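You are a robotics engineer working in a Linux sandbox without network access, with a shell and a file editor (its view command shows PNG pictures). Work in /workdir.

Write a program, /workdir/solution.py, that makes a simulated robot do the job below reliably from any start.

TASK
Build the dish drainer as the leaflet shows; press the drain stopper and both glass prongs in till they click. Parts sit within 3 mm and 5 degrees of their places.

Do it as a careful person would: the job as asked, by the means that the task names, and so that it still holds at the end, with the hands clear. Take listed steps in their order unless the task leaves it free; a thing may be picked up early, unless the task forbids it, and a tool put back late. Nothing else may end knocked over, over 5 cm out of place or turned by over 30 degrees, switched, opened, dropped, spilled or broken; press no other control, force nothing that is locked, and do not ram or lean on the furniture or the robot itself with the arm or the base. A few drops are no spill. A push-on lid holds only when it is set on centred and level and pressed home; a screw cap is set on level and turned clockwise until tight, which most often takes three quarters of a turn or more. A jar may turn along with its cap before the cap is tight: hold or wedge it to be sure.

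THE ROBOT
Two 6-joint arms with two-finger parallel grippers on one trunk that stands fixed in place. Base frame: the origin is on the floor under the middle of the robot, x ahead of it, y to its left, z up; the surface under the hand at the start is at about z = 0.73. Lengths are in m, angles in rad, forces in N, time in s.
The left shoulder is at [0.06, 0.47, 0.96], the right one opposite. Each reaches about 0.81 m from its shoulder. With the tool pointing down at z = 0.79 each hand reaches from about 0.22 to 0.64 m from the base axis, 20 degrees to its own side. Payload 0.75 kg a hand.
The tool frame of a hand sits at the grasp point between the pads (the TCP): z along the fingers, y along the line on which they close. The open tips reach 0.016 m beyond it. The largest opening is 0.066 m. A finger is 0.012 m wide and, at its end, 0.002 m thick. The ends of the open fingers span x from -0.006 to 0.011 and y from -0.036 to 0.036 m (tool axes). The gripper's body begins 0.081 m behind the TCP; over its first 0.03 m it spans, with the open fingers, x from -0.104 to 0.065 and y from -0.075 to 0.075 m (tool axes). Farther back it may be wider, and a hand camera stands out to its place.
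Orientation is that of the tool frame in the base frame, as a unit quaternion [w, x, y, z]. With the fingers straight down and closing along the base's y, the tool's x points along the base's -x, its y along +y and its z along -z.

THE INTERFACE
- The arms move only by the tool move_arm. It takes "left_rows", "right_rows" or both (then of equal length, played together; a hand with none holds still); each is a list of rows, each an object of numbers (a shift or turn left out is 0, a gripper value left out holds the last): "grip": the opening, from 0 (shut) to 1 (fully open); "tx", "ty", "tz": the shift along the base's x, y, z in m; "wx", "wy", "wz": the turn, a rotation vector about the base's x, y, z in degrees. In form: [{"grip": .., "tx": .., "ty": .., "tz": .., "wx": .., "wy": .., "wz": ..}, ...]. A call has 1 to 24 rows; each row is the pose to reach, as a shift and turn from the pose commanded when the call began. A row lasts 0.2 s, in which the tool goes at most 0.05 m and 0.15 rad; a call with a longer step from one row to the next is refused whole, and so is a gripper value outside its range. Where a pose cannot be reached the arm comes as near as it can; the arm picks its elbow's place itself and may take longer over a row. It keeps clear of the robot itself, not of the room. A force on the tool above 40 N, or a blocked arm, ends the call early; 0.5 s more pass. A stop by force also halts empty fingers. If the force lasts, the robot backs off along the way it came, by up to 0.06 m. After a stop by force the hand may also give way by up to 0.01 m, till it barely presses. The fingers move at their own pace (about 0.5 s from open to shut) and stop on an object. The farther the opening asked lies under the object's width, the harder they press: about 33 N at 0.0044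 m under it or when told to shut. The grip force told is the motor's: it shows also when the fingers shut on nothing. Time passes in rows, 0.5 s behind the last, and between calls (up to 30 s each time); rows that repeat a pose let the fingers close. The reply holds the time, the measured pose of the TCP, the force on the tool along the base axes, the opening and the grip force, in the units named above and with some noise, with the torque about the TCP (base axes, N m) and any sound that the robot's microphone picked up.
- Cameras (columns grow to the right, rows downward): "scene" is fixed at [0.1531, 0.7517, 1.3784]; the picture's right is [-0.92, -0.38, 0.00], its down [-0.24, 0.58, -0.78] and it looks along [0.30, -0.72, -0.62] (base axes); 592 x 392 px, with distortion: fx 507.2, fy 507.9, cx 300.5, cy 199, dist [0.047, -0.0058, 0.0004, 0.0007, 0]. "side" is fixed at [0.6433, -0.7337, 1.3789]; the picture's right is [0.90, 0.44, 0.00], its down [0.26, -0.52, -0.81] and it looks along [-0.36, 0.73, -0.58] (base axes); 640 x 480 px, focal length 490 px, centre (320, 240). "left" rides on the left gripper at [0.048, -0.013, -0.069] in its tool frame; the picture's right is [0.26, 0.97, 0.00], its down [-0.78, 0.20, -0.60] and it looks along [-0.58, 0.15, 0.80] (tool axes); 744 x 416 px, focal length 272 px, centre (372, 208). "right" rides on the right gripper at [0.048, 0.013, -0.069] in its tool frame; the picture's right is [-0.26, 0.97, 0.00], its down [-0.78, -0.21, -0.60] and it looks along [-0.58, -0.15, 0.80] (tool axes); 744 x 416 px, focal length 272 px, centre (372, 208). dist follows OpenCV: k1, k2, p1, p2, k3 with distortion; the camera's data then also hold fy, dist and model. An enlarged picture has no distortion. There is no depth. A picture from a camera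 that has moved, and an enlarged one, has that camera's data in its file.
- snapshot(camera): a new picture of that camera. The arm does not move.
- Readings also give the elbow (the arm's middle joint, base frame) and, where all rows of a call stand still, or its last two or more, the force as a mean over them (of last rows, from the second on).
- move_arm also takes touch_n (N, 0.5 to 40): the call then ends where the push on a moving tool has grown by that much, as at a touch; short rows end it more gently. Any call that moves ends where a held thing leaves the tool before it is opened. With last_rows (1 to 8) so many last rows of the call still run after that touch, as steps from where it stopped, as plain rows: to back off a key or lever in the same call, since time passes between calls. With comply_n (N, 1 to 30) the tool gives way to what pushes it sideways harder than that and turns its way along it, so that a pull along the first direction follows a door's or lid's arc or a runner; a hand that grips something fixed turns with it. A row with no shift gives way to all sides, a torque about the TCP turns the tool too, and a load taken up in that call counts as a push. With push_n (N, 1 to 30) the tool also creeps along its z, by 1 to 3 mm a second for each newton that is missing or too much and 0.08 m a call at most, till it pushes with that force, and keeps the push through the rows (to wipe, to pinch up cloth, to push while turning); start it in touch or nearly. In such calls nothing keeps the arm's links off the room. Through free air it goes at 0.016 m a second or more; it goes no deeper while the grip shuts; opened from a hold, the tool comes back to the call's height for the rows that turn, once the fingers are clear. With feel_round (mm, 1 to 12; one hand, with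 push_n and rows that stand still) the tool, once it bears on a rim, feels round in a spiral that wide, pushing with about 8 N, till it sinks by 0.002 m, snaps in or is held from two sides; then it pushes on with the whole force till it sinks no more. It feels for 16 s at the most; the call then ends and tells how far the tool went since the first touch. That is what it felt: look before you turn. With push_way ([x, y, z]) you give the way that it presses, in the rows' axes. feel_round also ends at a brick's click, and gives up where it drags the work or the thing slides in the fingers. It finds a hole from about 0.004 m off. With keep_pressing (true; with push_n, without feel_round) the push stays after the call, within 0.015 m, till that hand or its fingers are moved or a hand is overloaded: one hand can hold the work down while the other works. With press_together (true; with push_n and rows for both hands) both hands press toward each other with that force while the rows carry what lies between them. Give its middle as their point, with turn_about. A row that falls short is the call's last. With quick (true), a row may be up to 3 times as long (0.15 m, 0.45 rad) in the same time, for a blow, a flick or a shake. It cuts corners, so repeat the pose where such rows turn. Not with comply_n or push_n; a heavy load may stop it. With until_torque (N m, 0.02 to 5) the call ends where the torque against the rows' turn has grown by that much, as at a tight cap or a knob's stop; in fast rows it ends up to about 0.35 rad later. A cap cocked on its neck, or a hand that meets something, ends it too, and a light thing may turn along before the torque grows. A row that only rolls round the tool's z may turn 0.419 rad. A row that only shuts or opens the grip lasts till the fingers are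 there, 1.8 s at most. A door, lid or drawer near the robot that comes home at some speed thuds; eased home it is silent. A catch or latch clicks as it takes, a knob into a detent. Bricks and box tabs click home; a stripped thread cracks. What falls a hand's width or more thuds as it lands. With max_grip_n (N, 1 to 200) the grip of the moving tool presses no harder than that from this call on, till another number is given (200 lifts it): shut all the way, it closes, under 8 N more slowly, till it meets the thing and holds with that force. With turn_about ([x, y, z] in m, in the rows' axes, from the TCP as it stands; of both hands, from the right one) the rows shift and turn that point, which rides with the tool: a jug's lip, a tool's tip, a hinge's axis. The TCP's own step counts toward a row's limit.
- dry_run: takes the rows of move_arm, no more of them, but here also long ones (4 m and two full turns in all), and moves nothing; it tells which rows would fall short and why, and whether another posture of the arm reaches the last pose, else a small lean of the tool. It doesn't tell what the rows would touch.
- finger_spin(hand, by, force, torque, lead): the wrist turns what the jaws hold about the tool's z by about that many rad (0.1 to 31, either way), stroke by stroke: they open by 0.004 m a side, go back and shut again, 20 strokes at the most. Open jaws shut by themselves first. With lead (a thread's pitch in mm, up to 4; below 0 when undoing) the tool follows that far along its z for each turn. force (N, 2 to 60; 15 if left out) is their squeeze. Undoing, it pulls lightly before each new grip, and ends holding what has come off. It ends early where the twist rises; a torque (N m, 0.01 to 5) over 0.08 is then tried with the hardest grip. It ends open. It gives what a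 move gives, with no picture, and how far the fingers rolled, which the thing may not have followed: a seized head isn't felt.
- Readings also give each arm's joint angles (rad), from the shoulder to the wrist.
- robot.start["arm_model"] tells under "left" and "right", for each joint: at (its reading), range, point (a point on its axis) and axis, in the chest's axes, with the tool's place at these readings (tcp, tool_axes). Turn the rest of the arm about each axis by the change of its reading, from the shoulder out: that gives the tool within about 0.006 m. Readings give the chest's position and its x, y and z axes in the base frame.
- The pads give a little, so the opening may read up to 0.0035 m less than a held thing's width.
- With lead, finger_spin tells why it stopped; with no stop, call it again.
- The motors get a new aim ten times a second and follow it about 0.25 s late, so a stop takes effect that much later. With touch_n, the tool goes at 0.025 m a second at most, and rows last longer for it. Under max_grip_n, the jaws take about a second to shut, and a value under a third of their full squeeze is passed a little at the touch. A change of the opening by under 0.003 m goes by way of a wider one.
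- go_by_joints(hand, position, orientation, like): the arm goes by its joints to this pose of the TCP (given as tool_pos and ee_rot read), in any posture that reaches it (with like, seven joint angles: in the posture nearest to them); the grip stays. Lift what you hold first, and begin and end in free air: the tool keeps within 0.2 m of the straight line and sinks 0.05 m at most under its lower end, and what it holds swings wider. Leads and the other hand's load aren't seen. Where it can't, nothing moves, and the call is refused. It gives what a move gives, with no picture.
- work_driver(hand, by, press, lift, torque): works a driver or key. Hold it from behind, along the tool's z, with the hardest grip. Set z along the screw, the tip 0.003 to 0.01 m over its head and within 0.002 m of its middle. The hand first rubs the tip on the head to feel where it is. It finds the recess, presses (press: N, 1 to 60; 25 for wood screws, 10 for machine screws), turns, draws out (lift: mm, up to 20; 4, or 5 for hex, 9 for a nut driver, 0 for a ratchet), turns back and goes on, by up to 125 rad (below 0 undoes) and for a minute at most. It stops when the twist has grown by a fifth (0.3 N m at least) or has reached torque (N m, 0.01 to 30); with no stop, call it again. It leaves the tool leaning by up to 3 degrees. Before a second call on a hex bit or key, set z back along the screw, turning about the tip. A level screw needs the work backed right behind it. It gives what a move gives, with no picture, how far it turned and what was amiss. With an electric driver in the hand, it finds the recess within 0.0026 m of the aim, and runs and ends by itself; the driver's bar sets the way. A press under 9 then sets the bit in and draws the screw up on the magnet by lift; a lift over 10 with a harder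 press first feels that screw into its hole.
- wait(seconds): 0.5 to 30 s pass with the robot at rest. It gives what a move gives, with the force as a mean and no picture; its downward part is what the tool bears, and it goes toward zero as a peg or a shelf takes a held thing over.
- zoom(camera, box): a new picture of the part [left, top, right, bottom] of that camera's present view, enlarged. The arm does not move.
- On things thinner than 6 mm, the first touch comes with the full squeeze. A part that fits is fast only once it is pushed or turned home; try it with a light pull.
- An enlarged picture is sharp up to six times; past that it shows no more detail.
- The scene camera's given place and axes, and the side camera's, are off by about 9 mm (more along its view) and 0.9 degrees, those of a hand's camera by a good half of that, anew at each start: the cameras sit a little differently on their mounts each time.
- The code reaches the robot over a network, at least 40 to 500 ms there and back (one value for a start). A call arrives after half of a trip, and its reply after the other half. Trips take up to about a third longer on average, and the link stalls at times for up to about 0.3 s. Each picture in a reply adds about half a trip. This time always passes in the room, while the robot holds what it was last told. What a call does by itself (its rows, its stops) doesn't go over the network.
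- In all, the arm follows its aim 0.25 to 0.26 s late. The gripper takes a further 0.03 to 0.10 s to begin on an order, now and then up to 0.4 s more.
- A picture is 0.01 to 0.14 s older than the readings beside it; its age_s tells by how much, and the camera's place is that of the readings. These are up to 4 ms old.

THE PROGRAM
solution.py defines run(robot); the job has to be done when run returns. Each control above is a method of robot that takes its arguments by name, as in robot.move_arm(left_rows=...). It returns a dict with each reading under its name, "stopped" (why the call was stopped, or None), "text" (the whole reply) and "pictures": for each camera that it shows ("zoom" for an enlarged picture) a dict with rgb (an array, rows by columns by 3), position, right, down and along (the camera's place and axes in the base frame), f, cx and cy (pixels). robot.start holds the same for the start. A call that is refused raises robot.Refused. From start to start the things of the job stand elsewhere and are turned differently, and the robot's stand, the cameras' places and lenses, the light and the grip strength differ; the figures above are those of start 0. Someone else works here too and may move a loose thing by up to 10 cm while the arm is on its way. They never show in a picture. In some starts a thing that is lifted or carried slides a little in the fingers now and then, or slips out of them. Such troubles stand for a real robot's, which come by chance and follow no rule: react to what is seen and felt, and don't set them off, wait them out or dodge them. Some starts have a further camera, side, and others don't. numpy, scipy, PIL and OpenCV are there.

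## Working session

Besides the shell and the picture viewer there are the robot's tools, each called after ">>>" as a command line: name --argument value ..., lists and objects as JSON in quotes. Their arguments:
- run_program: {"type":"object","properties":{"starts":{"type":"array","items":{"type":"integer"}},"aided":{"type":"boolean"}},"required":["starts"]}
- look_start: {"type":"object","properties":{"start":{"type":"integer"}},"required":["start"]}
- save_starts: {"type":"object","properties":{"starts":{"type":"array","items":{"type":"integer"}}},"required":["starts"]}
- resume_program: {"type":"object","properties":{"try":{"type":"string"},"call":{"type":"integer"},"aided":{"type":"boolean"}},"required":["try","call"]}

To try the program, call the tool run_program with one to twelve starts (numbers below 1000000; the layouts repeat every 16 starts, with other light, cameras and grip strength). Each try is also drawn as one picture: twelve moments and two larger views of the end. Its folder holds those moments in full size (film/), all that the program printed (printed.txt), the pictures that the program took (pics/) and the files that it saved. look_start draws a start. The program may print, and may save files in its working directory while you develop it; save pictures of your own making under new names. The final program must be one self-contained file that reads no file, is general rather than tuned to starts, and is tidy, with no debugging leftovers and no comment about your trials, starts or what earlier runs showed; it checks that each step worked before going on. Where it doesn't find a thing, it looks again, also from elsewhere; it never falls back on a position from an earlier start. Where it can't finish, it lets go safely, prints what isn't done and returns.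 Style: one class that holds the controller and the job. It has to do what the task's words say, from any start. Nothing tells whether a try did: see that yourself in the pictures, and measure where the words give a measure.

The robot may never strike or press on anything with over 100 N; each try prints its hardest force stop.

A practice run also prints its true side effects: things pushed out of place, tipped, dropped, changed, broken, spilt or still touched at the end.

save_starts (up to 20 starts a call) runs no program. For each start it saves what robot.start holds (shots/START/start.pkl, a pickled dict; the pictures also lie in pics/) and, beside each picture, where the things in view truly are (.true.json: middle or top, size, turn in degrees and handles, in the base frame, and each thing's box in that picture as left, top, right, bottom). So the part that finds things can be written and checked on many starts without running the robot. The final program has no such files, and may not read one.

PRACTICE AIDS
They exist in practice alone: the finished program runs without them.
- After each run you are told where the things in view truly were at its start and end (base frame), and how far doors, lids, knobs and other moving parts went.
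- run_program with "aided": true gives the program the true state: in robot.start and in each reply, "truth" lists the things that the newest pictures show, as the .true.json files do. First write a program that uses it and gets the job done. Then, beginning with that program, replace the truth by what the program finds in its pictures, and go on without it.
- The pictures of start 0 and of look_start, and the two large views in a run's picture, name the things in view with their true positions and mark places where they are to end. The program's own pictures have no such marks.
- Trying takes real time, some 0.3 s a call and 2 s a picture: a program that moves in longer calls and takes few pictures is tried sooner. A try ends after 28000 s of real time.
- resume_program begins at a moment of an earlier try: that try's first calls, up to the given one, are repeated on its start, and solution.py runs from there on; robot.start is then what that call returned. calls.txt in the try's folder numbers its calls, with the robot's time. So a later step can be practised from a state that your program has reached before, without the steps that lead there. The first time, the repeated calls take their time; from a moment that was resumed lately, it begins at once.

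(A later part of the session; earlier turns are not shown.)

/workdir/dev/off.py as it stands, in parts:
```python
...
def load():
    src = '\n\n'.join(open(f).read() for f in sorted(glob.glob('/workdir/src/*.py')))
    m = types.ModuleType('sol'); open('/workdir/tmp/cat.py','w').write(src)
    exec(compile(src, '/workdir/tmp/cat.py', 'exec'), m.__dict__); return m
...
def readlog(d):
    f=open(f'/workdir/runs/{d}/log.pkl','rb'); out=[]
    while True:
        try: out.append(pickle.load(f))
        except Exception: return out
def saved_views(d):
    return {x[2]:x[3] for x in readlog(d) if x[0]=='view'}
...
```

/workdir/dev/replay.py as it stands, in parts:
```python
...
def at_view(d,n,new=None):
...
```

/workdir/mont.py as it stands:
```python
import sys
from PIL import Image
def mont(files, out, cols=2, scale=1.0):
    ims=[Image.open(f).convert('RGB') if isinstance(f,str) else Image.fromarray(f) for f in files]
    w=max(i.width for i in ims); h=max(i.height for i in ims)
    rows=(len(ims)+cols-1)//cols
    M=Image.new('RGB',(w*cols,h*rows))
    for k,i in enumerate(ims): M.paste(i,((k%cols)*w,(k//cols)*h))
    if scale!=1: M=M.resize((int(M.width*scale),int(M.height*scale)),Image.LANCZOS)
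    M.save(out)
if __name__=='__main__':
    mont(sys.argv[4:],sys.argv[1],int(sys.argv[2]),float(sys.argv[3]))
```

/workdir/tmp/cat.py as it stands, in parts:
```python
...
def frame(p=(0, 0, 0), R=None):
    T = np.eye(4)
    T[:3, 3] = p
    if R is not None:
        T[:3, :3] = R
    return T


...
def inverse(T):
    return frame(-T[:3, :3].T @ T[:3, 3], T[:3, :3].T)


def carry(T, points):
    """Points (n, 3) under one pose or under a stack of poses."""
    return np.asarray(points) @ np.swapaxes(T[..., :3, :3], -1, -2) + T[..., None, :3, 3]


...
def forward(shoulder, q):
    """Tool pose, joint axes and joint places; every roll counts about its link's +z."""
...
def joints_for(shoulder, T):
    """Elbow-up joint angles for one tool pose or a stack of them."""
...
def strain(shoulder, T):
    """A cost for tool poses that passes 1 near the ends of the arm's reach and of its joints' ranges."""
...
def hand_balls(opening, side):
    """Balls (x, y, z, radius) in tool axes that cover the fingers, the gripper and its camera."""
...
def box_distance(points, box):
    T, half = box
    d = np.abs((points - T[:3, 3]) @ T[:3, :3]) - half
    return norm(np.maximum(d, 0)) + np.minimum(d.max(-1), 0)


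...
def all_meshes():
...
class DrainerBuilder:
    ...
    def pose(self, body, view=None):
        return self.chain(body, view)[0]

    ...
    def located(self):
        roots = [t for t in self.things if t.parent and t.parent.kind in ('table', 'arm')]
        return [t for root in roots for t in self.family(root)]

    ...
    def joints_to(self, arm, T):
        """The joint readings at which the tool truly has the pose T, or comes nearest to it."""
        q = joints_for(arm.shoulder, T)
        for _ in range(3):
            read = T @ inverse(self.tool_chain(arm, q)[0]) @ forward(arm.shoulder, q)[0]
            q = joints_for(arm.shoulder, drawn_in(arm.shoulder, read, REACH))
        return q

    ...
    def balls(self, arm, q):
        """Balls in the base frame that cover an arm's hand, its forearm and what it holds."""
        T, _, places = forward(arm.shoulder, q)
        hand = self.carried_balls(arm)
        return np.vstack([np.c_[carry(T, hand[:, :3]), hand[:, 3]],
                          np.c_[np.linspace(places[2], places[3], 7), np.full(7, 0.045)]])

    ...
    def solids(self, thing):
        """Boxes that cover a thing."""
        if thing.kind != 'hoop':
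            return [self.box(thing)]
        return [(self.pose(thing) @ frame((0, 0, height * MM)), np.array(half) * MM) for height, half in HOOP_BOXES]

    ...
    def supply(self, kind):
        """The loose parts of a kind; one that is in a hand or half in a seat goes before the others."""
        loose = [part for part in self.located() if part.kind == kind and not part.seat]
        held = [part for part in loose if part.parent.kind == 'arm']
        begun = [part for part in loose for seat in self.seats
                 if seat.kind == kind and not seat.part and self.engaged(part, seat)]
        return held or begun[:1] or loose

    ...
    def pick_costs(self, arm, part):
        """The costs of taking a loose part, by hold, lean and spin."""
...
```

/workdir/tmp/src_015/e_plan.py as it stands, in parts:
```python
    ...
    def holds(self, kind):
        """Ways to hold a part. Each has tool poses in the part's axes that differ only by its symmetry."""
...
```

```bash
cd /workdir; sed -n 468,556p runs/024_start5/log.txt | cut -c1-200
```

```text
627 918s PICK divider R50/12 real 1464
631 933s   confirm divider True [1.6 -0.7 0.0][0.0 0.4 -0.2] dih:0.81/148
633 935s   confirm divider True [0.1 0.0 -0.1][0.0 -0.1 0.2] dih:0.78/173
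634 936s     steer [-0.1 1.1 0.3][0.1 0.3 0.0] push None F [9 19 -8]
636 939s     steer [-0.8 -1.1 0.7][0.2 -0.0 -0.2] push None F [9 17 -9]
638 941s   grip 0.0000 0.0029
640 943s   held  dih:0.75/138 inhand [-0.8 -0.3 0.9][0.7 0.4 -0.3] err [1.1 -1.8 1.2] tilt 97.3/97
640 943s PLACE divider right [113 44 11]
643 955s   watch left True cam-target [68 174 62]
645 955s   confirm base True [-0.3 0.3 -0.0][-0.0 0.0 0.0] baf:0.53/165 bah:0.79/101 hof:0.66/161 hoh:0.72/151 hof:0.63/118 hoh:0.66/150 hoh:0.59/157 hoh:0.56/167 hoh:0.58/158 rah:0.53/133 raf:0.75/17
645 955s   held [-0.1 1.7 189.5][-0.2 1.4 -0.9] dih:0.81/121 dif:0.88/114 inhand [-0.3 -0.5 0.2][-0.1 -0.3 0.3] err [1.1 -0.1 0.5] tilt 2.0/2
647 959s     steer [-0.3 -0.1 104.6][0.0 -0.1 -0.1] push None F [3 2 6]
648 960s     steer [0.4 0.1 102.0][0.1 -0.1 -0.1] push None F [2 1 6]
649 961s     steer [-0.4 -0.8 98.6][-0.1 0.0 0.1] push None F [-1 -0 3]
650 962s     steer [-0.4 0.6 97.1][-0.1 -0.1 0.2] push None F [2 0 5]
652 962s   confirm base True [0.1 -0.3 0.1][-0.0 -0.0 0.0] bao:0.62/38 bah:0.77/126 hoo:0.74/106 hoh:0.70/193 hoh:0.72/188 hoh:0.63/186 hoh:0.69/176 hoh:0.66/116 rah:0.59/207 rah:0.74/177 cuo:0.13/163
652 962s   held [-1.5 2.0 96.8][0.1 0.2 0.2] dih:0.80/133 dio:0.80/283 inhand [0.5 -0.3 0.4][-0.0 0.2 0.2] err [0.6 0.8 -0.2] tilt 0.8/0
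653 964s     steer [-0.3 0.6 92.8][0.4 0.3 0.2] push None F [2 2 6]
654 965s     steer [0.1 -0.5 90.0][-0.0 -0.1 0.1] push None F [4 0 5]
655 966s     steer [0.2 -1.1 88.3][-0.3 0.0 -0.2] push None F [1 -1 4]
657 966s   confirm base True [-0.3 -0.1 -0.0][-0.0 -0.0 0.1] bao:0.64/40 bah:0.69/143 hoo:0.74/107 hoh:0.69/202 hoh:0.71/186 hoh:0.65/185 hoh:0.68/162 hoh:0.67/79 rah:0.61/220 rah:0.76/171 sth:0.65/18
657 966s   held [0.5 -0.8 88.4][-0.0 -0.1 -0.3] dih:0.80/131 dio:0.77/283 inhand [0.2 0.2 0.1][-0.1 0.3 -0.0] err [1.3 1.2 0.5] tilt 0.6/1
658 968s     steer [-1.1 -0.4 87.2][0.1 0.1 -0.0] push None F [-2 -0 7]
659 969s     steer [-0.3 -0.1 87.1][0.2 -0.1 -0.0] push None F [1 -2 8]
660 970s     steer [-0.3 -0.1 86.9][0.2 -0.1 -0.0] push None F [1 -2 8]
661 971s     steer [0.4 0.1 86.3][0.2 -0.1 -0.2] push None F [-1 -4 8]
662 972s     steer [0.5 0.7 84.6][0.3 -0.1 -0.3] push 0.0 F [-1 -4 9]
663 973s     steer [0.3 0.7 83.9][0.2 -0.2 -0.2] push 0.0 F [-4 -4 8]
664 974s     steer [-0.4 1.2 82.1][0.5 0.1 -0.4] push 2.0 F [-2 -2 12]
665 975s     steer [-0.2 1.7 81.6][0.6 -0.0 -0.2] push 1.0 F [-5 -4 12]
666 976s     steer [-0.1 1.0 80.0][0.5 -0.1 -0.3] push 5.0 F [-0 -1 18]
667 977s     steer [2.0 3.5 74.3][0.9 -0.4 -0.5] push 2.5 F [3 1 16]
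668 979s     steer [3.0 4.8 73.9][1.3 -0.6 -0.6] push 1.25 F [-3 -2 18]
669 980s     steer [3.0 4.1 73.1][1.4 -0.7 -0.7] push 5.25 F [0 -0 22]
670 981s     steer [1.9 1.7 69.5][1.1 -0.9 -0.4] push 9.25 F [4 0 30]
671 983s     steer [3.1 3.3 68.7][1.5 -1.4 -0.6] push 4.625 F [2 -2 23]
672 984s     steer [3.6 1.8 67.0][1.6 -1.5 -0.8] push 8.625 F [7 1 30]
673 985s     steer [3.4 1.4 66.5][1.2 -0.9 -0.9] push 4.3125 F [-13 -9 20]
674 986s     steer [2.6 1.1 65.7][1.0 -0.7 -0.8] push 8.3125 F [-12 -9 26]
674 986s STUCK [2.6 1.1 65.7][1.0 -0.7 -0.8]
677 987s   confirm base True [-0.1 0.2 0.0][-0.0 -0.0 0.0] bao:0.72/42 bah:0.70/137 hoo:0.72/136 hoh:0.69/207 hoh:0.71/184 hoh:0.68/178 hoh:0.76/117 hoh:0.38/36 rah:0.70/181 rah:0.76/166 sth:0.77/56 c
677 987s   held [2.1 -39.5 71.9][-22.1 -0.7 -0.6] dih:0.60/135 dio:0.12/209 dih:0.74/124 dio:0.69/240 inhand [-21.2 -0.1 -36.0][0.3 -23.2 -0.0] err [0.4 -0.8 -0.0] tilt 22.5/23
679 995s     steer [0.7 0.4 100.9][-0.2 0.1 -0.5] push None F [-0 2 6]
680 996s     steer [0.9 0.6 100.3][0.4 -0.2 -0.2] push None F [1 1 6]
681 997s     steer [0.9 1.1 99.9][0.6 0.0 -0.3] push None F [-1 0 8]
682 998s     steer [0.6 1.1 99.8][0.6 0.1 -0.4] push None F [1 -0 7]
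683 999s     steer [0.9 1.3 99.5][0.5 -0.3 -0.2] push None F [2 -0 7]
685 999s   confirm base True [0.2 0.9 0.1][-0.0 -0.0 0.1] bao:0.67/39 bah:0.82/86 hoo:0.75/106 hoh:0.76/92 hoh:0.71/156 hoh:0.73/156 hoh:0.68/168 hoh:0.60/139 rah:0.73/70 rah:0.65/45 cuo:0.04/170 cuh:
685 999s   held [0.6 2.9 99.5][1.8 -0.6 -0.2] dih:0.78/145 dio:0.72/279 inhand [2.2 0.8 2.3][-0.2 0.9 -0.5] err [1.1 -0.7 0.6] tilt 1.5/0
686 1002s     steer [0.9 2.6 99.4][0.9 -0.3 0.1] push None F [-8 -7 7]
687 1002s     steer [-0.1 -2.5 89.7][-1.1 -0.1 0.3] push None F [-3 -2 4]
688 1004s     steer [-0.6 -1.9 85.0][-0.8 0.2 0.5] push None F [-5 -1 5]
690 1004s   confirm base True [-0.1 -0.5 -0.0][-0.0 -0.0 -0.1] bao:0.67/40 bah:0.81/89 hoo:0.74/121 hoh:0.75/157 hoh:0.71/170 hoh:0.71/165 hoh:0.70/171 hoh:0.64/134 rah:0.78/89 rah:0.68/71 cuo:0.01/15
690 1004s   held [-0.3 -2.8 85.1][-1.4 0.1 0.7] dih:0.82/136 dio:0.65/279 inhand [-0.7 0.3 -1.6][0.1 -0.6 -0.1] err [0.6 -0.6 0.2] tilt 1.9/2
691 1006s     steer [0.0 -1.1 81.7][-0.1 -0.1 0.1] push 0.0 F [3 1 7]
692 1007s     steer [0.6 -0.3 81.8][0.3 -0.1 -0.2] push 0.0 F [3 -0 10]
693 1008s     steer [1.2 -1.2 80.8][0.2 -0.0 -0.8] push 4.0 F [5 -2 17]
694 1009s     steer [2.1 -0.4 80.2][0.8 -0.6 -1.3] push 8.0 F [-4 -6 33]
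695 1011s   !! stopped in row 3 (right hand): the force on the tool passed its limit at 40 N (the readings are from after the stop); the commanded pose is now the measured one None []
695 1011s FAILED stopped in row 3 (right hand): the force on the tool passed its limit at 40 N (the readings are from after the stop); the commanded pose is now the measured one
696 1011s   held  dih:0.78/143 inhand [0.1 -0.4 -2.1][0.2 -1.3 0.1] err [0.9 -1.1 -0.6] tilt 1.6/2
696 1011s PLACE divider right [113 44 11]
697 1014s   watch left True cam-target [-118 145 151]
699 1014s   confirm base True [-0.1 -0.1 -0.0][-0.0 -0.0 -0.0] baf:0.57/145 bah:0.83/91 hof:0.70/147 hoh:0.77/154 hof:0.85/75 hoh:0.71/173 hoh:0.71/167 hoh:0.74/171 hoh:0.80/135 raf:0.62/21 rah:0.81/8
699 1014s   held [0.7 -1.8 81.1][-1.1 0.7 -0.8] dih:0.80/149 dif:0.78/191 inhand [0.9 -0.3 0.6][0.0 -0.1 0.2] err [-0.0 0.1 0.2] tilt 1.9/2
701 1018s     steer [-0.4 0.9 99.9][0.0 0.2 0.0] push None F [-7 -3 5]
702 1019s     steer [0.0 0.9 99.0][0.0 0.1 0.1] push None F [-6 -2 5]
704 1019s   confirm base True [-0.1 -0.1 -0.0][0.0 -0.0 -0.0] bao:0.56/25 bah:0.84/83 hoo:0.87/18 hoh:0.79/92 hoh:0.72/157 hoh:0.71/154 hoh:0.72/168 hoh:0.74/139 rah:0.81/69 rah:0.65/42 cuo:0.08/164 c
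704 1019s   held [0.9 0.8 98.7][0.1 -0.2 -0.1] dih:0.81/149 dio:0.86/272 inhand [-0.1 0.8 -0.0][-0.4 0.1 -0.3] err [0.2 0.6 -0.2] tilt 0.4/0
705 1021s     steer [1.3 1.9 98.3][0.7 -0.2 -0.1] push None F [-7 -3 8]
706 1022s     steer [0.3 0.3 94.1][0.2 0.2 -0.0] push None F [-6 -2 4]
707 1023s     steer [-0.9 -1.2 87.0][-0.4 0.5 0.2] push None F [-9 -6 4]
709 1023s   confirm base True [0.0 0.1 0.0][-0.0 -0.0 0.1] bao:0.57/26 bah:0.85/84 hoo:0.86/19 hoh:0.78/139 hoh:0.69/166 hoh:0.72/160 hoh:0.75/171 hoh:0.76/135 rah:0.80/82 rah:0.64/66 cuo:0.07/156 cuh
709 1023s   held [-1.0 -1.4 86.5][-0.5 0.4 -0.0] dih:0.83/141 dio:0.81/278 inhand [-0.3 0.1 -0.1][-0.1 -0.2 -0.1] err [1.1 0.0 -0.3] tilt 1.3/1
710 1025s     steer [0.5 -1.1 85.0][-0.5 -0.0 0.1] push None F [-3 -1 4]
711 1026s     steer [0.0 0.1 81.5][-0.2 0.2 -0.0] push 0.0 F [-6 -3 6]
712 1027s     steer [0.4 0.4 81.4][0.2 0.3 -0.1] push 0.0 F [-7 -4 9]
713 1028s     steer [2.0 0.1 80.4][0.1 0.4 -0.4] push 4.0 F [-1 -4 15]
714 1029s     steer [2.8 2.9 80.5][1.0 0.2 -0.6] push 2.0 F [-7 -7 19]
715 1030s     steer [3.5 2.5 79.9][0.9 0.3 -0.8] push 6.0 F [-1 -5 25]
716 1031s     steer [4.3 1.9 79.3][0.8 0.6 -1.3] push 10.0 F [-0 -4 32]
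716 1031s STUCK [4.3 1.9 79.3][0.8 0.6 -1.3]
719 1032s   confirm base True [0.1 -0.2 -0.0][-0.0 -0.0 0.1] bao:0.55/28 bah:0.83/81 hoo:0.86/19 hoh:0.78/130 hoh:0.67/168 hoh:0.68/147 hoh:0.76/169 hoh:0.80/127 rah:0.73/70 rah:0.63/63 cuo:0.04/154 c
719 1032s   held [3.1 -2.4 78.1][-1.9 1.0 -1.2] dih:0.72/151 dio:0.63/275 inhand [-3.1 -0.8 -4.5][0.2 -2.9 0.4] err [0.9 -0.7 -2.8] tilt 2.7/3
721 1032s   confirm base True [0.1 0.0 0.0][-0.0 0.0 0.1] bao:0.52/27 bah:0.82/82 hoo:0.86/17 hoh:0.79/129 hoh:0.66/169 hoh:0.69/150 hoh:0.74/170 hoh:0.79/127 rah:0.73/69 rah:0.62/64 cuo:0.04/155 cuh:
721 1032s   held [2.0 -1.0 80.5][-1.1 1.6 -1.2] dih:0.77/153 dio:0.77/278 inhand [2.6 -1.1 0.8][0.2 0.8 0.5] err [0.4 0.0 -0.4] tilt 2.5/3
721 1032s FAILED the divider cannot be set down as it is held
722 1032s   held  dih:0.72/173 inhand [-1.4 0.2 -0.6][-0.1 -1.2 -0.1] err [0.5 0.2 -1.6] tilt 3.3/3
723 1037s PASS divider L35/12
```

```bash
cd /workdir; sed -n 338,467p runs/024_start5/log.txt | grep -v steer | cut -c1-330 | grep -v "dih\|dif" | head -60; grep -n "cu[ohf]:" runs/024_start5/log.txt | sed 's/ba[ohf]:[^ ]* //g; s/ho[ohf]:[^ ]* //g; s/ra[ohf]:[^ ]* //g' | cut -c1-200 | sed -n 5,30p
```

```text
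434 568s PLACE cup right [113 44 8]
436 576s   watch left True cam-target [-210 149 209]
438 576s   confirm base True [0.2 0.5 0.0][-0.0 -0.0 -0.1] baf:0.78/241 bah:0.74/89 hof:0.71/202 hoh:0.70/124 hof:0.76/172 hoh:0.72/106 hof:0.81/140 hoh:0.66/91 hof:0.78/178 hoh:0.62/75 hof:0.79/144 hoh:0.43/37 raf:0.78/181 rah:0.71/170
438 576s   held [-2.5 -7.2 131.6][-1.3 1.2 0.3] cuh:0.62/330 cuf:0.72/79 inhand [-0.0 0.0 -0.1][-0.0 -0.1 -0.1] err [1.2 0.6 0.8] tilt 2.0/2
444 582s   confirm base True [0.1 -0.4 -0.2][0.1 -0.0 0.3] bao:0.75/248 bah:0.68/72 hoo:0.80/196 hoh:0.68/119 hoo:0.79/171 hoh:0.63/72 hoh:0.78/27 rao:0.81/117 rah:0.73/158
444 582s   held [-3.1 -2.2 23.1][-0.9 0.5 -0.5] cuh:0.63/330 cuo:0.55/143 inhand [-0.2 -0.2 0.1][0.1 -0.1 -0.0] err [0.7 0.5 0.2] tilt 1.1/0
450 586s   confirm base True [-0.3 -0.1 0.0][0.0 0.0 -0.2] bao:0.76/241 bah:0.75/66 hoo:0.80/200 hoh:0.65/120 hoo:0.79/169 hoh:0.66/64 hoh:0.70/14 rao:0.80/112 rah:0.79/163
450 586s   held [1.3 -0.4 14.2][-0.2 -0.3 0.3] cuh:0.63/329 cuo:0.59/143 inhand [0.0 -0.1 -0.1][0.1 0.0 0.0] err [1.0 0.5 0.3] tilt 0.3/1
460 598s   grip 0.0660 0.066
463 600s   confirm base True [-0.2 0.0 -0.0][0.0 -0.0 -0.0] bao:0.74/247 bah:0.64/74 hoo:0.80/211 hoh:0.70/109 hoo:0.78/172 hoh:0.61/108 hoh:0.60/50 hoh:0.71/14 rao:0.81/111 rah:0.75/180 cuo:0.64/153 cuh:0.67/340
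463 600s END cup True cuo:0.64/157 cuh:0.68/336 [0.7 0.3] err [1.6 1.1 0.4] tilt 0.4/0
463 600s PICK divider R0/0 real 1016
472 615s   grip 0.0000 0.0029
472 615s TESTDROP divider
475 621s FAILED test drop
476 624s   watch right True cam-target [-125 -64 319]
478 628s   watch right True cam-target [-62 126 307]
480 631s   watch left True cam-target [35 303 121]
481 631s find divider True [0.288 -0.299 0.770] -97 table err [0.9 -1.1 1.9] tilt 98.1/97
482 637s   watch right True cam-target [-88 0 200]
484 642s   watch right True cam-target [64 -62 192]
486 643s   watch left True cam-target [23 220 167]
487 643s find divider True [0.299 -0.196 0.754] -96 table err [1.0 -1.5 1.3] tilt 82.2/97
487 643s PICK divider R30/12 real 1080
498 670s   grip 0.0000 0.0155
500 672s   grip 0.0240 0.0245
501 674s FAILED the fingers missed the divider
503 684s   watch right True cam-target [-42 -134 315]
505 687s   watch right True cam-target [96 -104 308]
507 689s   watch left True cam-target [-106 235 202]
508 689s find divider True [0.299 -0.195 0.753] -97 table err [1.1 -0.7 1.0] tilt 81.7/97
509 696s   watch right True cam-target [-76 -41 201]
511 700s   watch right True cam-target [2 92 190]
513 702s   watch left True cam-target [-166 202 198]
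514 702s find divider True [0.298 -0.195 0.754] -95 table err [1.1 -0.5 1.2] tilt 82.1/97
514 702s PICK divider R50/12 real 1153
523 717s   grip 0.0000 0.0155
525 719s   grip 0.0240 0.0245
526 721s FAILED the fingers missed the divider
527 726s   watch right True cam-target [-103 -95 315]
529 730s   watch right True cam-target [98 -103 308]
531 732s   watch left True cam-target [-108 236 200]
532 732s find divider True [0.294 -0.194 0.752] 84 table err [2.1 -1.2 0.3] tilt 81.8/97
533 739s   watch right True cam-target [-78 -40 200]
535 743s   watch right True cam-target [2 91 191]
537 745s   watch left True cam-target [-165 202 199]
538 745s find divider True [0.294 -0.194 0.753] -97 table err [2.1 -0.8 0.6] tilt 82.6/97
538 745s PICK divider R25/12 real 1218
547 761s   grip 0.0000 0.0155
549 763s   grip 0.0240 0.0245
550 765s FAILED the fingers missed the divider
552 775s   watch right True cam-target [-103 -96 315]
554 781s   watch right True cam-target [98 -103 309]
556 782s   watch left True cam-target [-109 237 199]
557 782s find divider True [0.294 -0.194 0.753] -96 table err [1.0 -1.5 0.5] tilt 82.2/97
558 789s   watch right True cam-target [-80 -42 201]
560 794s   watch right True cam-target [2 94 190]
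562 796s   watch left True cam-target [-165 202 199]
563 796s find divider True [0.294 -0.194 0.753] -95 table err [1.0 -1.4 0.8] tilt 82.4/97
563 796s PICK divider R50/12 real 1293
337:434 568s   held  cuh:0.60/336 inhand [0.8 0.1 -0.4][-0.0 0.2 0.5] err [2.2 0.3 0.0] tilt 0.3/0
341:438 576s   held [-2.5 -7.2 131.6][-1.3 1.2 0.3] cuh:0.62/330 cuf:0.72/79 inhand [-0.0 0.0 -0.1][-0.0 -0.1 -0.1] err [1.2 0.6 0.8] tilt 2.0/2
346:444 582s   held [-3.1 -2.2 23.1][-0.9 0.5 -0.5] cuh:0.63/330 cuo:0.55/143 inhand [-0.2 -0.2 0.1][0.1 -0.1 -0.0] err [0.7 0.5 0.2] tilt 1.1/0
352:450 586s   held [1.3 -0.4 14.2][-0.2 -0.3 0.3] cuh:0.63/329 cuo:0.59/143 inhand [0.0 -0.1 -0.1][0.1 0.0 0.0] err [1.0 0.5 0.3] tilt 0.3/1
362:463 600s   confirm base True [-0.2 0.0 -0.0][0.0 -0.0 -0.0] cuo:0.64/153 cuh:0.67/340
363:463 600s END cup True cuo:0.64/157 cuh:0.68/336 [0.7 0.3] err [1.6 1.1 0.4] tilt 0.4/0
477:645 955s   confirm base True [-0.3 0.3 -0.0][-0.0 0.0 0.0] stf:0.86/38 cuf:0.22/151
483:652 962s   confirm base True [0.1 -0.3 0.1][-0.0 -0.0 0.0] cuo:0.13/163 cuh:0.25/51 cuh:0.26/51 cuo:0.16/163
488:657 966s   confirm base True [-0.3 -0.1 -0.0][-0.0 -0.0 0.1] sth:0.65/18 cuo:0.17/159 cuh:0.25/61 cuh:0.22/59
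508:677 987s   confirm base True [-0.1 0.2 0.0][-0.0 -0.0 0.0] sth:0.77/56 cuo:0.07/150 cuh:0.29/92 cuh:0.26/91
515:685 999s   confirm base True [0.2 0.9 0.1][-0.0 -0.0 0.1] cuo:0.04/170 cuh:0.25/27 cuh:0.67/24 cuo:0.07/173
520:690 1004s   confirm base True [-0.1 -0.5 -0.0][-0.0 -0.0 -0.1] cuo:0.01/153 cuh:0.69/19 cuh:0.74/14 cuo:0.03/155
531:699 1014s   confirm base True [-0.1 -0.1 -0.0][-0.0 -0.0 -0.0] cuf:0.12/121 cuh:0.68/15
535:704 1019s   confirm base True [-0.1 -0.1 -0.0][0.0 -0.0 -0.0] cuo:0.08/164 cuh:0.54/22 cuh:0.57/24 cuo:0.06/166
540:709 1023s   confirm base True [0.0 0.1 0.0][-0.0 -0.0 0.1] cuo:0.07/156 cuh:0.56/21 cuh:0.65/19 cuo:0.07/151
550:719 1032s   confirm base True [0.1 -0.2 -0.0][-0.0 -0.0 0.1] cuo:0.04/154 cuh:0.60/23 cuh:0.54/29 cuo:0.05/154
552:721 1032s   confirm base True [0.1 0.0 0.0][-0.0 0.0 0.1] cuo:0.04/155 cuh:0.59/20 cuh:0.61/20 cuo:0.07/154
569:746 1070s   confirm base True [-0.5 1.5 0.0][-0.0 -0.0 -0.1] sth:0.82/113 cuh:0.36/119 cuf:0.64/75
576:754 1077s   confirm base True [-0.5 -0.6 0.0][-0.0 -0.0 0.0] cuo:0.32/148 cuf:0.27/113 cuf:0.41/123 cuo:0.30/146 rao:0.69/91
582:760 1082s   confirm base True [-0.1 0.0 0.0][-0.0 -0.0 -0.0] cuo:0.09/145 cuf:0.11/126 cuf:0.30/114 cuo:0.09/147 rao:0.63/91
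614:794 1122s   confirm base True [0.5 -0.1 -0.0][-0.0 -0.0 -0.1] dio:0.06/78 dif:0.40/131 stf:0.81/77 cuo:0.09/153 cuf:0.09/127
645:844 1210s   confirm base True [0.1 -0.1 0.0][-0.0 0.0 0.1] stf:0.78/29 cuf:0.12/152
651:851 1216s   confirm base True [-0.1 -0.0 -0.0][-0.0 -0.0 -0.0] sto:0.81/24 cuo:0.06/167 cuh:0.09/134 cuh:0.18/132
655:855 1219s   confirm base True [-0.1 0.1 0.0][-0.0 -0.0 0.0] sto:0.79/24 cuo:0.03/164 cuh:0.12/116 cuh:0.12/117
672:872 1237s   confirm base True [0.2 -0.1 -0.0][-0.0 -0.0 -0.0] sto:0.81/29 cuo:0.06/152 cuh:0.10/152 cuh:0.10/155
674:874 1237s   confirm base True [-0.0 -0.0 -0.0][-0.0 -0.0 -0.0] sto:0.83/29 cuo:0.06/151 cuh:0.11/155 cuh:0.10/155
```

```bash
cd /workdir/dev; cat ov.py | head -60; ls ../runs/024_start5/pics | sed -n 150,215p | tr '\n' ' '
```

```text
"ov.py run cols scale n n n (negative n: no marks)"
from off import *
from PIL import Image
m=load(); meshes=m.all_meshes(); d=sys.argv[1]; V=saved_views(d); ims=[]; sc=float(sys.argv[3])
for n in map(int,sys.argv[4:]):
    name=min(picmap(d),key=lambda k:abs(int(k.split('_')[0])-abs(n))); f=picmap(d)[name]; s=sc*744/Image.open(f).width
    ims.append(overlay(m,d,name,V[name],meshes,s,n>0) if name in V else cv2.resize(np.array(Image.open(f).convert('RGB')),None,fx=s,fy=s))
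mont(ims,'/workdir/tmp/a.png',int(sys.argv[2]))
244_left.png 262_zoom.json 262_zoom.png 263_left.json 263_left.png 265_left.json 265_left.png 267_left.json 267_left.png 275_left.json 275_left.png 278_right.json 278_right.png 279_left.json 279_left.png 285_zoom.json 285_zoom.png 286_left.json 286_left.png 288_zoom.json 288_zoom.png 289_left.json 289_left.png 308_zoom.json 308_zoom.png 309_left.json 309_left.png 312_left.json 312_left.png 314_left.json 314_left.png 321_left.json 321_left.png 324_right.json 324_right.png 325_left.json 325_left.png 331_zoom.json 331_zoom.png 332_left.json 332_left.png 336_zoom.json 336_zoom.png 337_left.json 337_left.png 354_zoom.json 354_zoom.png 355_left.json 355_left.png 357_left.json 357_left.png 359_left.json 359_left.png 366_left.json 366_left.png 370_right.json 370_right.png 371_left.json 371_left.png 377_zoom.json 377_zoom.png 378_left.json 378_left.png 381_zoom.json 381_zoom.png 382_left.json 
```

```bash
cd /workdir/dev; python3 ov.py 024_start5 2 1.0 462 487 514 615 644 656
```

```text
(no output)
```

View /workdir/tmp/a.png

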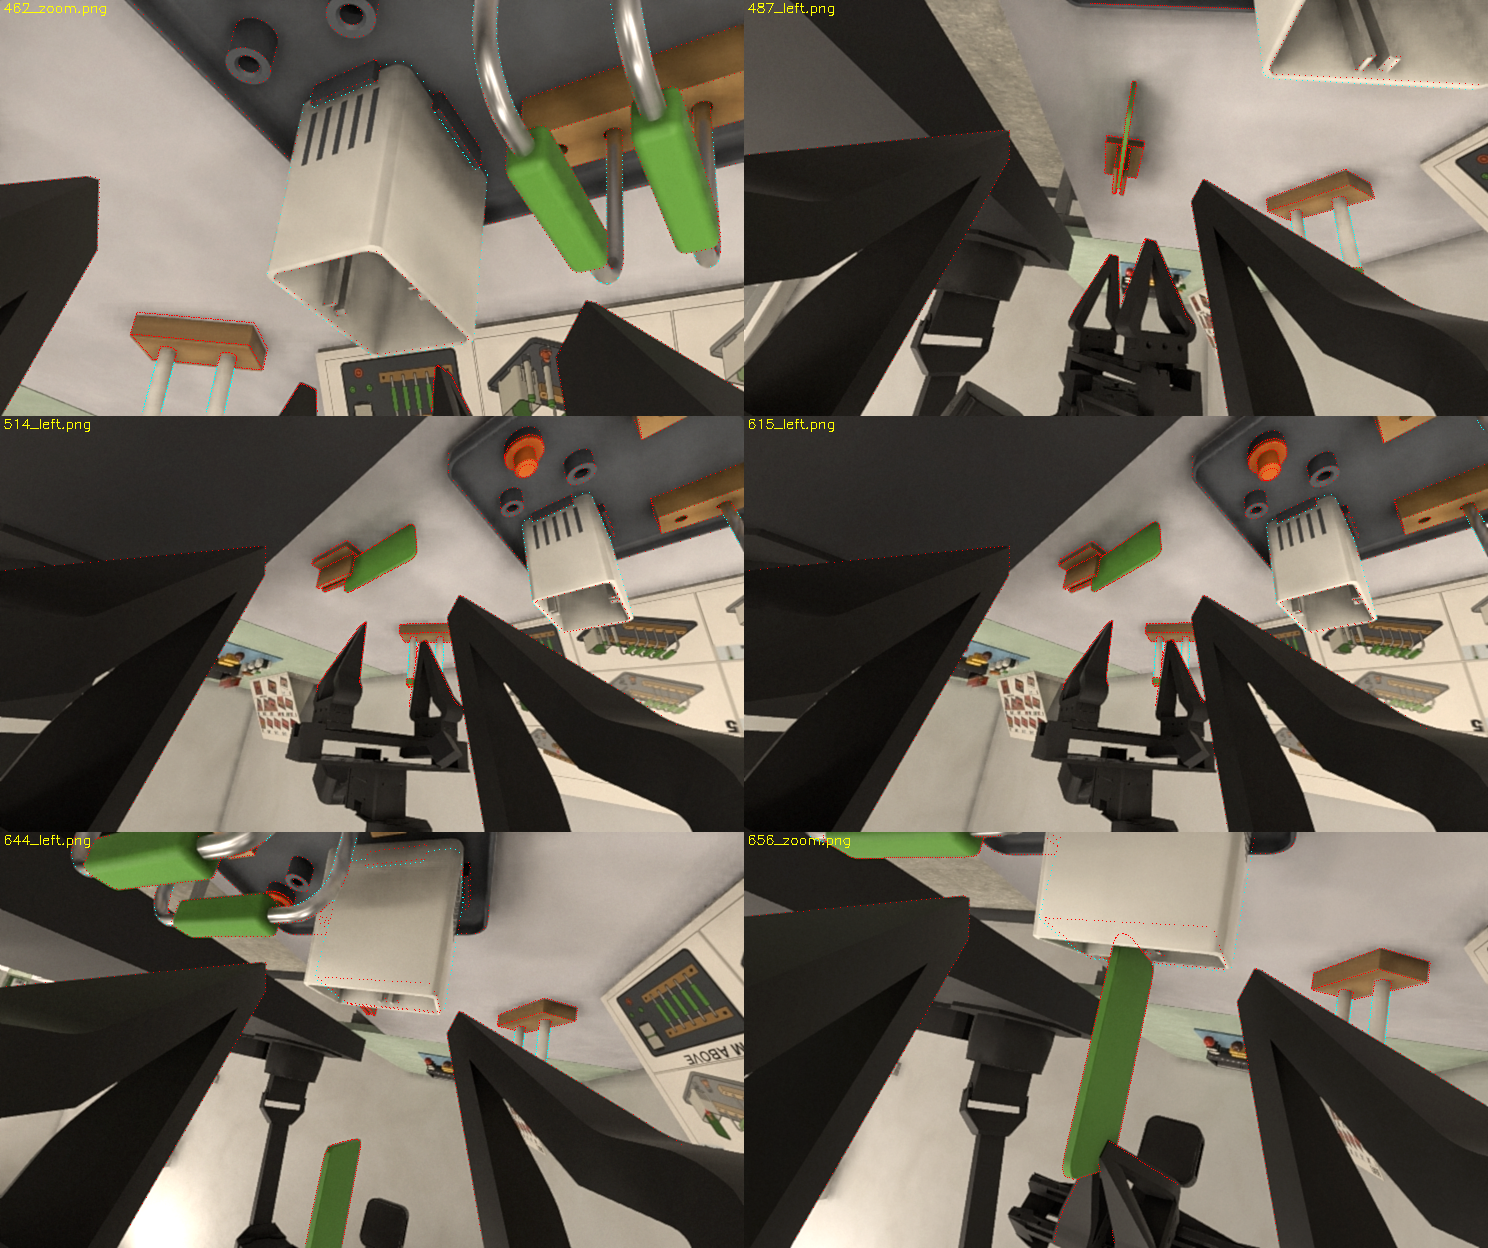

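```bash
cd /workdir; sed -n 460,467p runs/024_start5/log.txt | cut -c1-200; cat dev/replay.py; cat dev/ed.py; grep -h -B3 STUCK runs/0{19,20,21,22,23}_start*/log.txt | grep -c STUCK; for f in runs/0{19,20,21,22,23}_start*/log.txt; do awk -v f=$f '/PLACE/{k=$4} /STUCK/{print f,k,$0}' $f; done | cut -c1-120 | awk '{print $2}' | sort | uniq -c
```

```text
615 896s PICK divider L50/12 real 1431
618 907s   confirm divider True [-1.3 0.0 0.0][-0.0 0.1 -0.1] dif:0.77/137
620 909s   confirm divider True [0.1 0.3 -0.1][-0.0 0.0 -0.1] dif:0.81/162
621 910s     steer [-0.3 -1.1 2.2][-0.3 -0.6 0.0] push None F [-10 18 8]
623 913s     steer [1.6 -5.0 13.3][-1.2 -1.9 -0.9] push None F [-8 13 13]
624 914s     steer [0.8 -5.0 13.1][-0.8 -1.4 -0.7] push None F [-3 0 16]
626 916s   grip 0.0240 0.0236
627 918s FAILED the fingers do not get to the divider
"replay a logged run offline up to a call"
from off import *
from PIL import Image
class Halt(BaseException): pass
class Replay:
    Refused=ValueError
    def __init__(s,d,stop):
        s.d,s.stop,s.n=d,stop,0; s.L=[x for x in readlog(d) if x[0]!='view']; s.start=s.reply(0)
    def reply(s,n):
        r=s.L[n][3]
        for c,p in r['pictures'].items():
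            if p['file'] in picmap(s.d): p['rgb']=np.array(Image.open(picmap(s.d)[p['file']]).convert('RGB'))
        return r
    def __getattr__(s,name):
        def call(**k):
            s.n+=1
            if s.n>s.stop or s.n>=len(s.L): raise Halt
            if s.L[s.n][0]!=name and not {name,s.L[s.n][0]}=={'zoom','snapshot'}: print('MISMATCH',s.n,name,s.L[s.n][0]); raise Halt
            return s.reply(s.n)
        return call
def module(d):
    src=open('/workdir/tmp/sol_%s.py'%d[:3]).read().split('# ================= development')[0]
    m=types.ModuleType('sol'); exec(compile(src,'/workdir/tmp/sol_%s.py'%d[:3],'exec'),m.__dict__); return m
def at_view(d,n,new=None):
    "state right after the picture of call n was taken; returns module, builder, views"
    cache=f'/workdir/tmp/state_{d}_{n}.pkl'; m=module(d)
    if not os.path.exists(cache):
        r=Replay(d,n); b=m.DrainerBuilder(r); views=[]; nv=b.new_view
        def new_view(*a,**k):
            views.append(nv(*a,**k))
            if r.n>=n: raise Halt
            return views[-1]
        b.new_view=new_view
        try: b.build()
        except Halt: pass
        del b.new_view; b.robot=types.SimpleNamespace(start=r.start)
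        pickle.dump((b.__dict__,views[-8:]),open(cache,'wb'))
    state,views=pickle.load(open(cache,'rb')); m=new or m
    b=m.DrainerBuilder.__new__(m.DrainerBuilder); b.__dict__.update(state)
    return m,b,views
import glob
def sub(old, new, count=1):
    hits=[f for f in glob.glob('/workdir/src/*.py')+['/workdir/dev/wrap.py'] if old in open(f).read()]
    assert len(hits)==1, (hits, old[:60])
    s=open(hits[0]).read(); assert count==0 or s.count(old)==count, (s.count(old), old[:60])
    open(hits[0],'w').write(s.replace(old,new))
def method(name, new):
    "replace a method (or function) of the solution"
    import re
    for f in glob.glob('/workdir/src/*.py'):
        s=open(f).read()
        mm=re.search(r'^( *)def %s\(.*?(?=^\1(?:def |# -----)|^\S|\Z)'%name, s, re.S|re.M) if ('    def %s('%name) in s else re.search(r'^()def %s\(.*?\n(?=\S|\Z)'%name, s, re.S|re.M)
        if mm:
            tail='' if not new.strip() else '\n\n' if mm.group(1) else '\n\n\n'
            open(f,'w').write(s[:mm.start()]+new.strip('\n')+tail+s[mm.end():]); return
    raise KeyError(name)
18
      1 cup
      4 divider
     10 hoop
      1 prong
      1 rail
      1 stoppergrep: runs/022_start*/log.txt: No such file or directory
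awk: fatal: cannot open file `runs/022_start*/log.txt' for reading: No such file or directory
```

```bash
cd /workdir/dev; cat > t50.py <<'E'
from replay import *
m,b,views=at_view('024_start5',620)
arm=b.arms[0]; part=b.supply('divider')[0]
c=b.pick_costs(arm,part); print(c.min(), b.pick_costs(b.arms[1],part).min())
h,l,s=np.unravel_index(c.argmin(),c.shape); H=b.holds['divider']
T=b.pose(part)@H.spins[s]@H.tools[h]; print(T.round(3))
q=b.joints_to(arm,T); B=b.balls(arm,q)
hb=m.hand_balls(0.024,1); cen=m.carry(T,hb[:,:3])
for t in b.located():
    for box in b.solids(t):
        d=m.box_distance(cen,box)-hb[:,3]; d2=m.box_distance(B[-7:,:3],box)-B[-7:,3]
        if min(d.min(),d2.min())<0.03: print(t.kind,d.min().round(4),(hb[d.argmin()]*1e3).round(),d2.min().round(4))
E
time python3 t50.py
```

```text
MISMATCH 23 snapshot move_arm
10112.83071502444 0.043125793135384845
[[-0.05  -0.998 -0.049  0.287]
 [-0.645  0.07  -0.761 -0.299]
 [ 0.762 -0.007 -0.647  0.844]
 [ 0.     0.     0.     1.   ]]
divider 0.0095 [  7. -13.  14.   2.] 0.2013
real	0m7.407s
user	0m7.675s
sys	0m0.228s
```

```bash
cd /workdir/dev; rm -f ../tmp/state_024_start5_620.pkl; cat > t50.py <<'E'
from off import *
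m=load(); M=m.all_meshes(); V=saved_views('024_start5'); v=V['620_left.png']; C=m.inverse(v['W'])
T=C@v['fingers'][0][1]; print(T.round(3))
T=T@m.frame((0,0,0.028))
sh=np.array([0.06,0.47,0.96])
L=[x for x in readlog('024_start5') if x[0]!='view']; st=L[0][3]; sh=np.add(st['arm_model']['left']['point'][1],st['chest position']); print(sh)
q=m.joints_for(sh,T); _,_,places=m.forward(sh,q); print(q.round(2),places.round(3),m.strain(sh,T))
fore=np.linspace(places[2],places[3],7)
hb=m.hand_balls(0.024,1); cen=m.carry(T,hb[:,:3])
for k,P,_ in v['things']:
    box=(C@P@m.frame(M[k].middle),M[k].half)
    d=m.box_distance(cen,box)-hb[:,3]; d2=m.box_distance(fore,box)-0.045
    if min(d.min(),d2.min())<0.04: print(k,d.min().round(4),(hb[d.argmin()]*1e3).round(),d2.min().round(4))
E
time python3 t50.py
```

```text
[[ 0.042  0.998 -0.045  0.293]
 [ 0.67  -0.061 -0.74  -0.169]
 [-0.741  0.001 -0.671  0.79 ]
 [ 0.     0.     0.     1.   ]]
[0.0598 0.4702 0.9599]
[-1.13  1.12  0.9  -0.84  0.5   1.13] [[ 0.06   0.47   0.96 ]
 [ 0.06   0.47   0.96 ]
 [ 0.186  0.203  1.037]
 [ 0.301 -0.041  0.906]
 [ 0.301 -0.041  0.906]
 [ 0.301 -0.041  0.906]] 0.3968359917577929
base 0.0115 [ 52. -15. -73.  17.] 0.1073
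hoop 0.045 [   0.    0. -200.   36.] 0.036
stopper -0.0007 [ 52. -15. -73.  17.] 0.0965
cup -0.0152 [ 12.  58. -98.  19.] 0.052
divider 0.0088 [ 0. 13. 14.  2.] 0.1504
real	0m0.664s
user	0m0.824s
sys	0m0.040s
```

```bash
cd /workdir; grep -n -A14 "PICK stopper" runs/024_start0/log.txt | cut -c1-170 | sed -n 14,60p; grep -A10 "PASS stopper" runs/024_start3/log.txt | cut -c1-170 | head -40
```

```text
22-32 63s   watch right True cam-target [-72 -12 161]
23-34 68s   watch right True cam-target [49 -55 153]
--
26:37 70s PICK stopper R125/2 real 108
27-40 82s   confirm stopper True [0.8 -0.4 0.3][-0.1 -0.2 0.2] sth:0.76/180
28-42 84s   confirm stopper True [-0.1 -0.2 0.8][0.1 0.3 0.0] sth:0.73/196
29-43 86s     steer [-0.6 -0.2 -0.9][0.1 -0.1 -0.2] push None F [1 3 7]
30-45 88s     steer [-0.2 -0.8 -0.4][0.1 0.1 0.0] push None F [1 2 6]
31-47 91s   grip 0.0000 0.0234
32-49 94s   held  sth:0.71/156 inhand [-0.9 -0.1 -0.3][0.2 -1.7 -0.4] err [-1.0 0.4 -0.3] tilt 112.3/111
33-49 94s PASS stopper L35/0
34-54 107s   held  sth:0.77/173 inhand [-0.3 0.0 0.5][0.0 1.6 -0.1] err [3.9 0.4 1.5] tilt 58.6/58
35-55 107s   held  stf:0.71/140 inhand [-0.2 0.0 -0.4][0.0 -0.2 -0.1] err [2.4 1.3 1.1] tilt 58.8/58
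36-55 107s   confirm stopper True [-1.6 1.1 -0.7][-0.2 0.2 0.3]
37-57 110s   held  stf:0.69/140 inhand [-0.5 -0.0 0.3][-0.0 -0.4 -0.0] err [2.4 1.5 0.6] tilt 59.1/58
38-57 110s   confirm stopper True [0.1 0.1 -0.7][-0.2 0.4 0.1]
39-58 112s     steer [-0.7 -0.2 -0.9][0.2 -0.1 -0.3] push None F [3 -1 6]
40-60 114s     steer [-1.2 0.6 -0.2][0.1 0.1 -0.0] push None F [-2 4 3]
48 85s PASS stopper R20/0
54 104s   held  stf:0.80/193 inhand [0.2 -0.0 -0.4][0.0 -0.5 -0.1] err [-0.4 -0.1 0.8] tilt 52.4/54
55 104s   held  sth:0.67/158 inhand [-0.2 0.0 0.3][-0.0 -2.2 -0.0] err [-0.3 -1.7 0.4] tilt 53.9/54
55 104s   confirm stopper True [0.3 -1.0 -0.6][1.1 -1.4 1.5]
57 106s   held  sth:0.67/158 inhand [-0.4 0.0 -0.9][0.1 -0.3 -0.1] err [0.8 -1.8 -0.2] tilt 53.9/54
57 106s   confirm stopper True [1.0 0.7 -0.4][0.2 -0.1 0.3]
58 108s     steer [0.1 -0.6 -1.2][0.1 0.1 -0.1] push None F [0 2 7]
60 110s     steer [-0.4 -0.7 -0.8][-0.3 -0.1 -0.1] push None F [-7 -14 -1]
62 117s   grip 0.0000 0.019
64 120s   grip 0.0360 0.0357
65 122s FAILED the fingers missed the stopper
--
102 194s PASS stopper R25/0
108 212s   held  stf:0.55/207 inhand [1.1 0.2 -1.2][1.6 -1.3 -1.6] err [-0.8 -0.5 -1.0] tilt 70.1/69
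109 212s   held  sth:0.73/159 inhand [0.7 0.1 0.1][0.7 0.1 -0.7] err [-0.0 -0.2 0.6] tilt 69.4/69
109 212s   confirm stopper True [0.8 0.0 1.8][-0.7 -0.4 1.2]
111 214s   held  sth:0.73/164 inhand [-0.5 -0.0 -0.2][0.5 -0.0 -0.4] err [-0.3 -0.0 0.4] tilt 69.2/69
111 214s   confirm stopper True [-0.2 0.4 -0.3][-0.4 -0.1 0.7]
112 216s     steer [-0.4 -0.4 -3.0][-0.1 -0.0 0.2] push None F [-25 -17 -4]
114 218s     steer [0.7 0.2 -1.3][-0.1 -0.1 0.1] push None F [27 19 -0]
116 220s   grip 0.0000 0.0126
118 223s   grip 0.0400 0.0405
122 229s   held  sth:0.47/173 inhand [0.5 0.1 -0.2][-0.1 1.2 0.0] err [-0.3 0.4 0.4] tilt 69.4/70
```

```bash
cd /workdir/dev; cat > t51.py <<'E'
from off import *
m=load(); M=m.all_meshes()
for d,f in (('024_start0','057_left.png'),('024_start3','057_right.png'),('024_start3','111_right.png')):
    v=saved_views(d)[f]; S=[P for k,P,p in v['things'] if k=='stopper'][0]
    for (o,T),n in zip(v['fingers'],'LR'):
        R=m.inverse(S)@T; print(d,f,n,o,'pads',(1e3*m.carry(R,[m.PAD])[0]).round(1),'y',R[:3,1].round(2),'z',R[:3,2].round(2))
print(m.PAD)
E
python3 t51.py; python3 ov.py 024_start3 2 1.3 54 57 108 111
```

```text
024_start0 057_left.png L 0.036 pads [  9.3 -15.3  45.3] y [-0.87 -0.49  0.01] z [-0.3   0.5  -0.81]
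024_start0 057_left.png R 0.0234 pads [2.  0.2 8.4] y [-0.    1.   -0.01] z [-0.81  0.    0.58]
024_start3 057_right.png L 0.0235 pads [-1.4 -0.1 10.2] y [ 0.    1.   -0.01] z [-0.92  0.    0.38]
024_start3 057_right.png R 0.0357 pads [-4.6 -7.9 50.5] y [-0.86  0.51  0.  ] z [ 0.17  0.3  -0.94]
024_start3 111_right.png L 0.0235 pads [ 0.3 -0.6  7. ] y [-0.01  0.99 -0.11] z [-0.6   0.08  0.79]
024_start3 111_right.png R 0.0357 pads [ 8.4 11.2 46.4] y [ 0.87 -0.49  0.  ] z [-0.21 -0.38 -0.9 ]
[0.003 0.    0.009]
```

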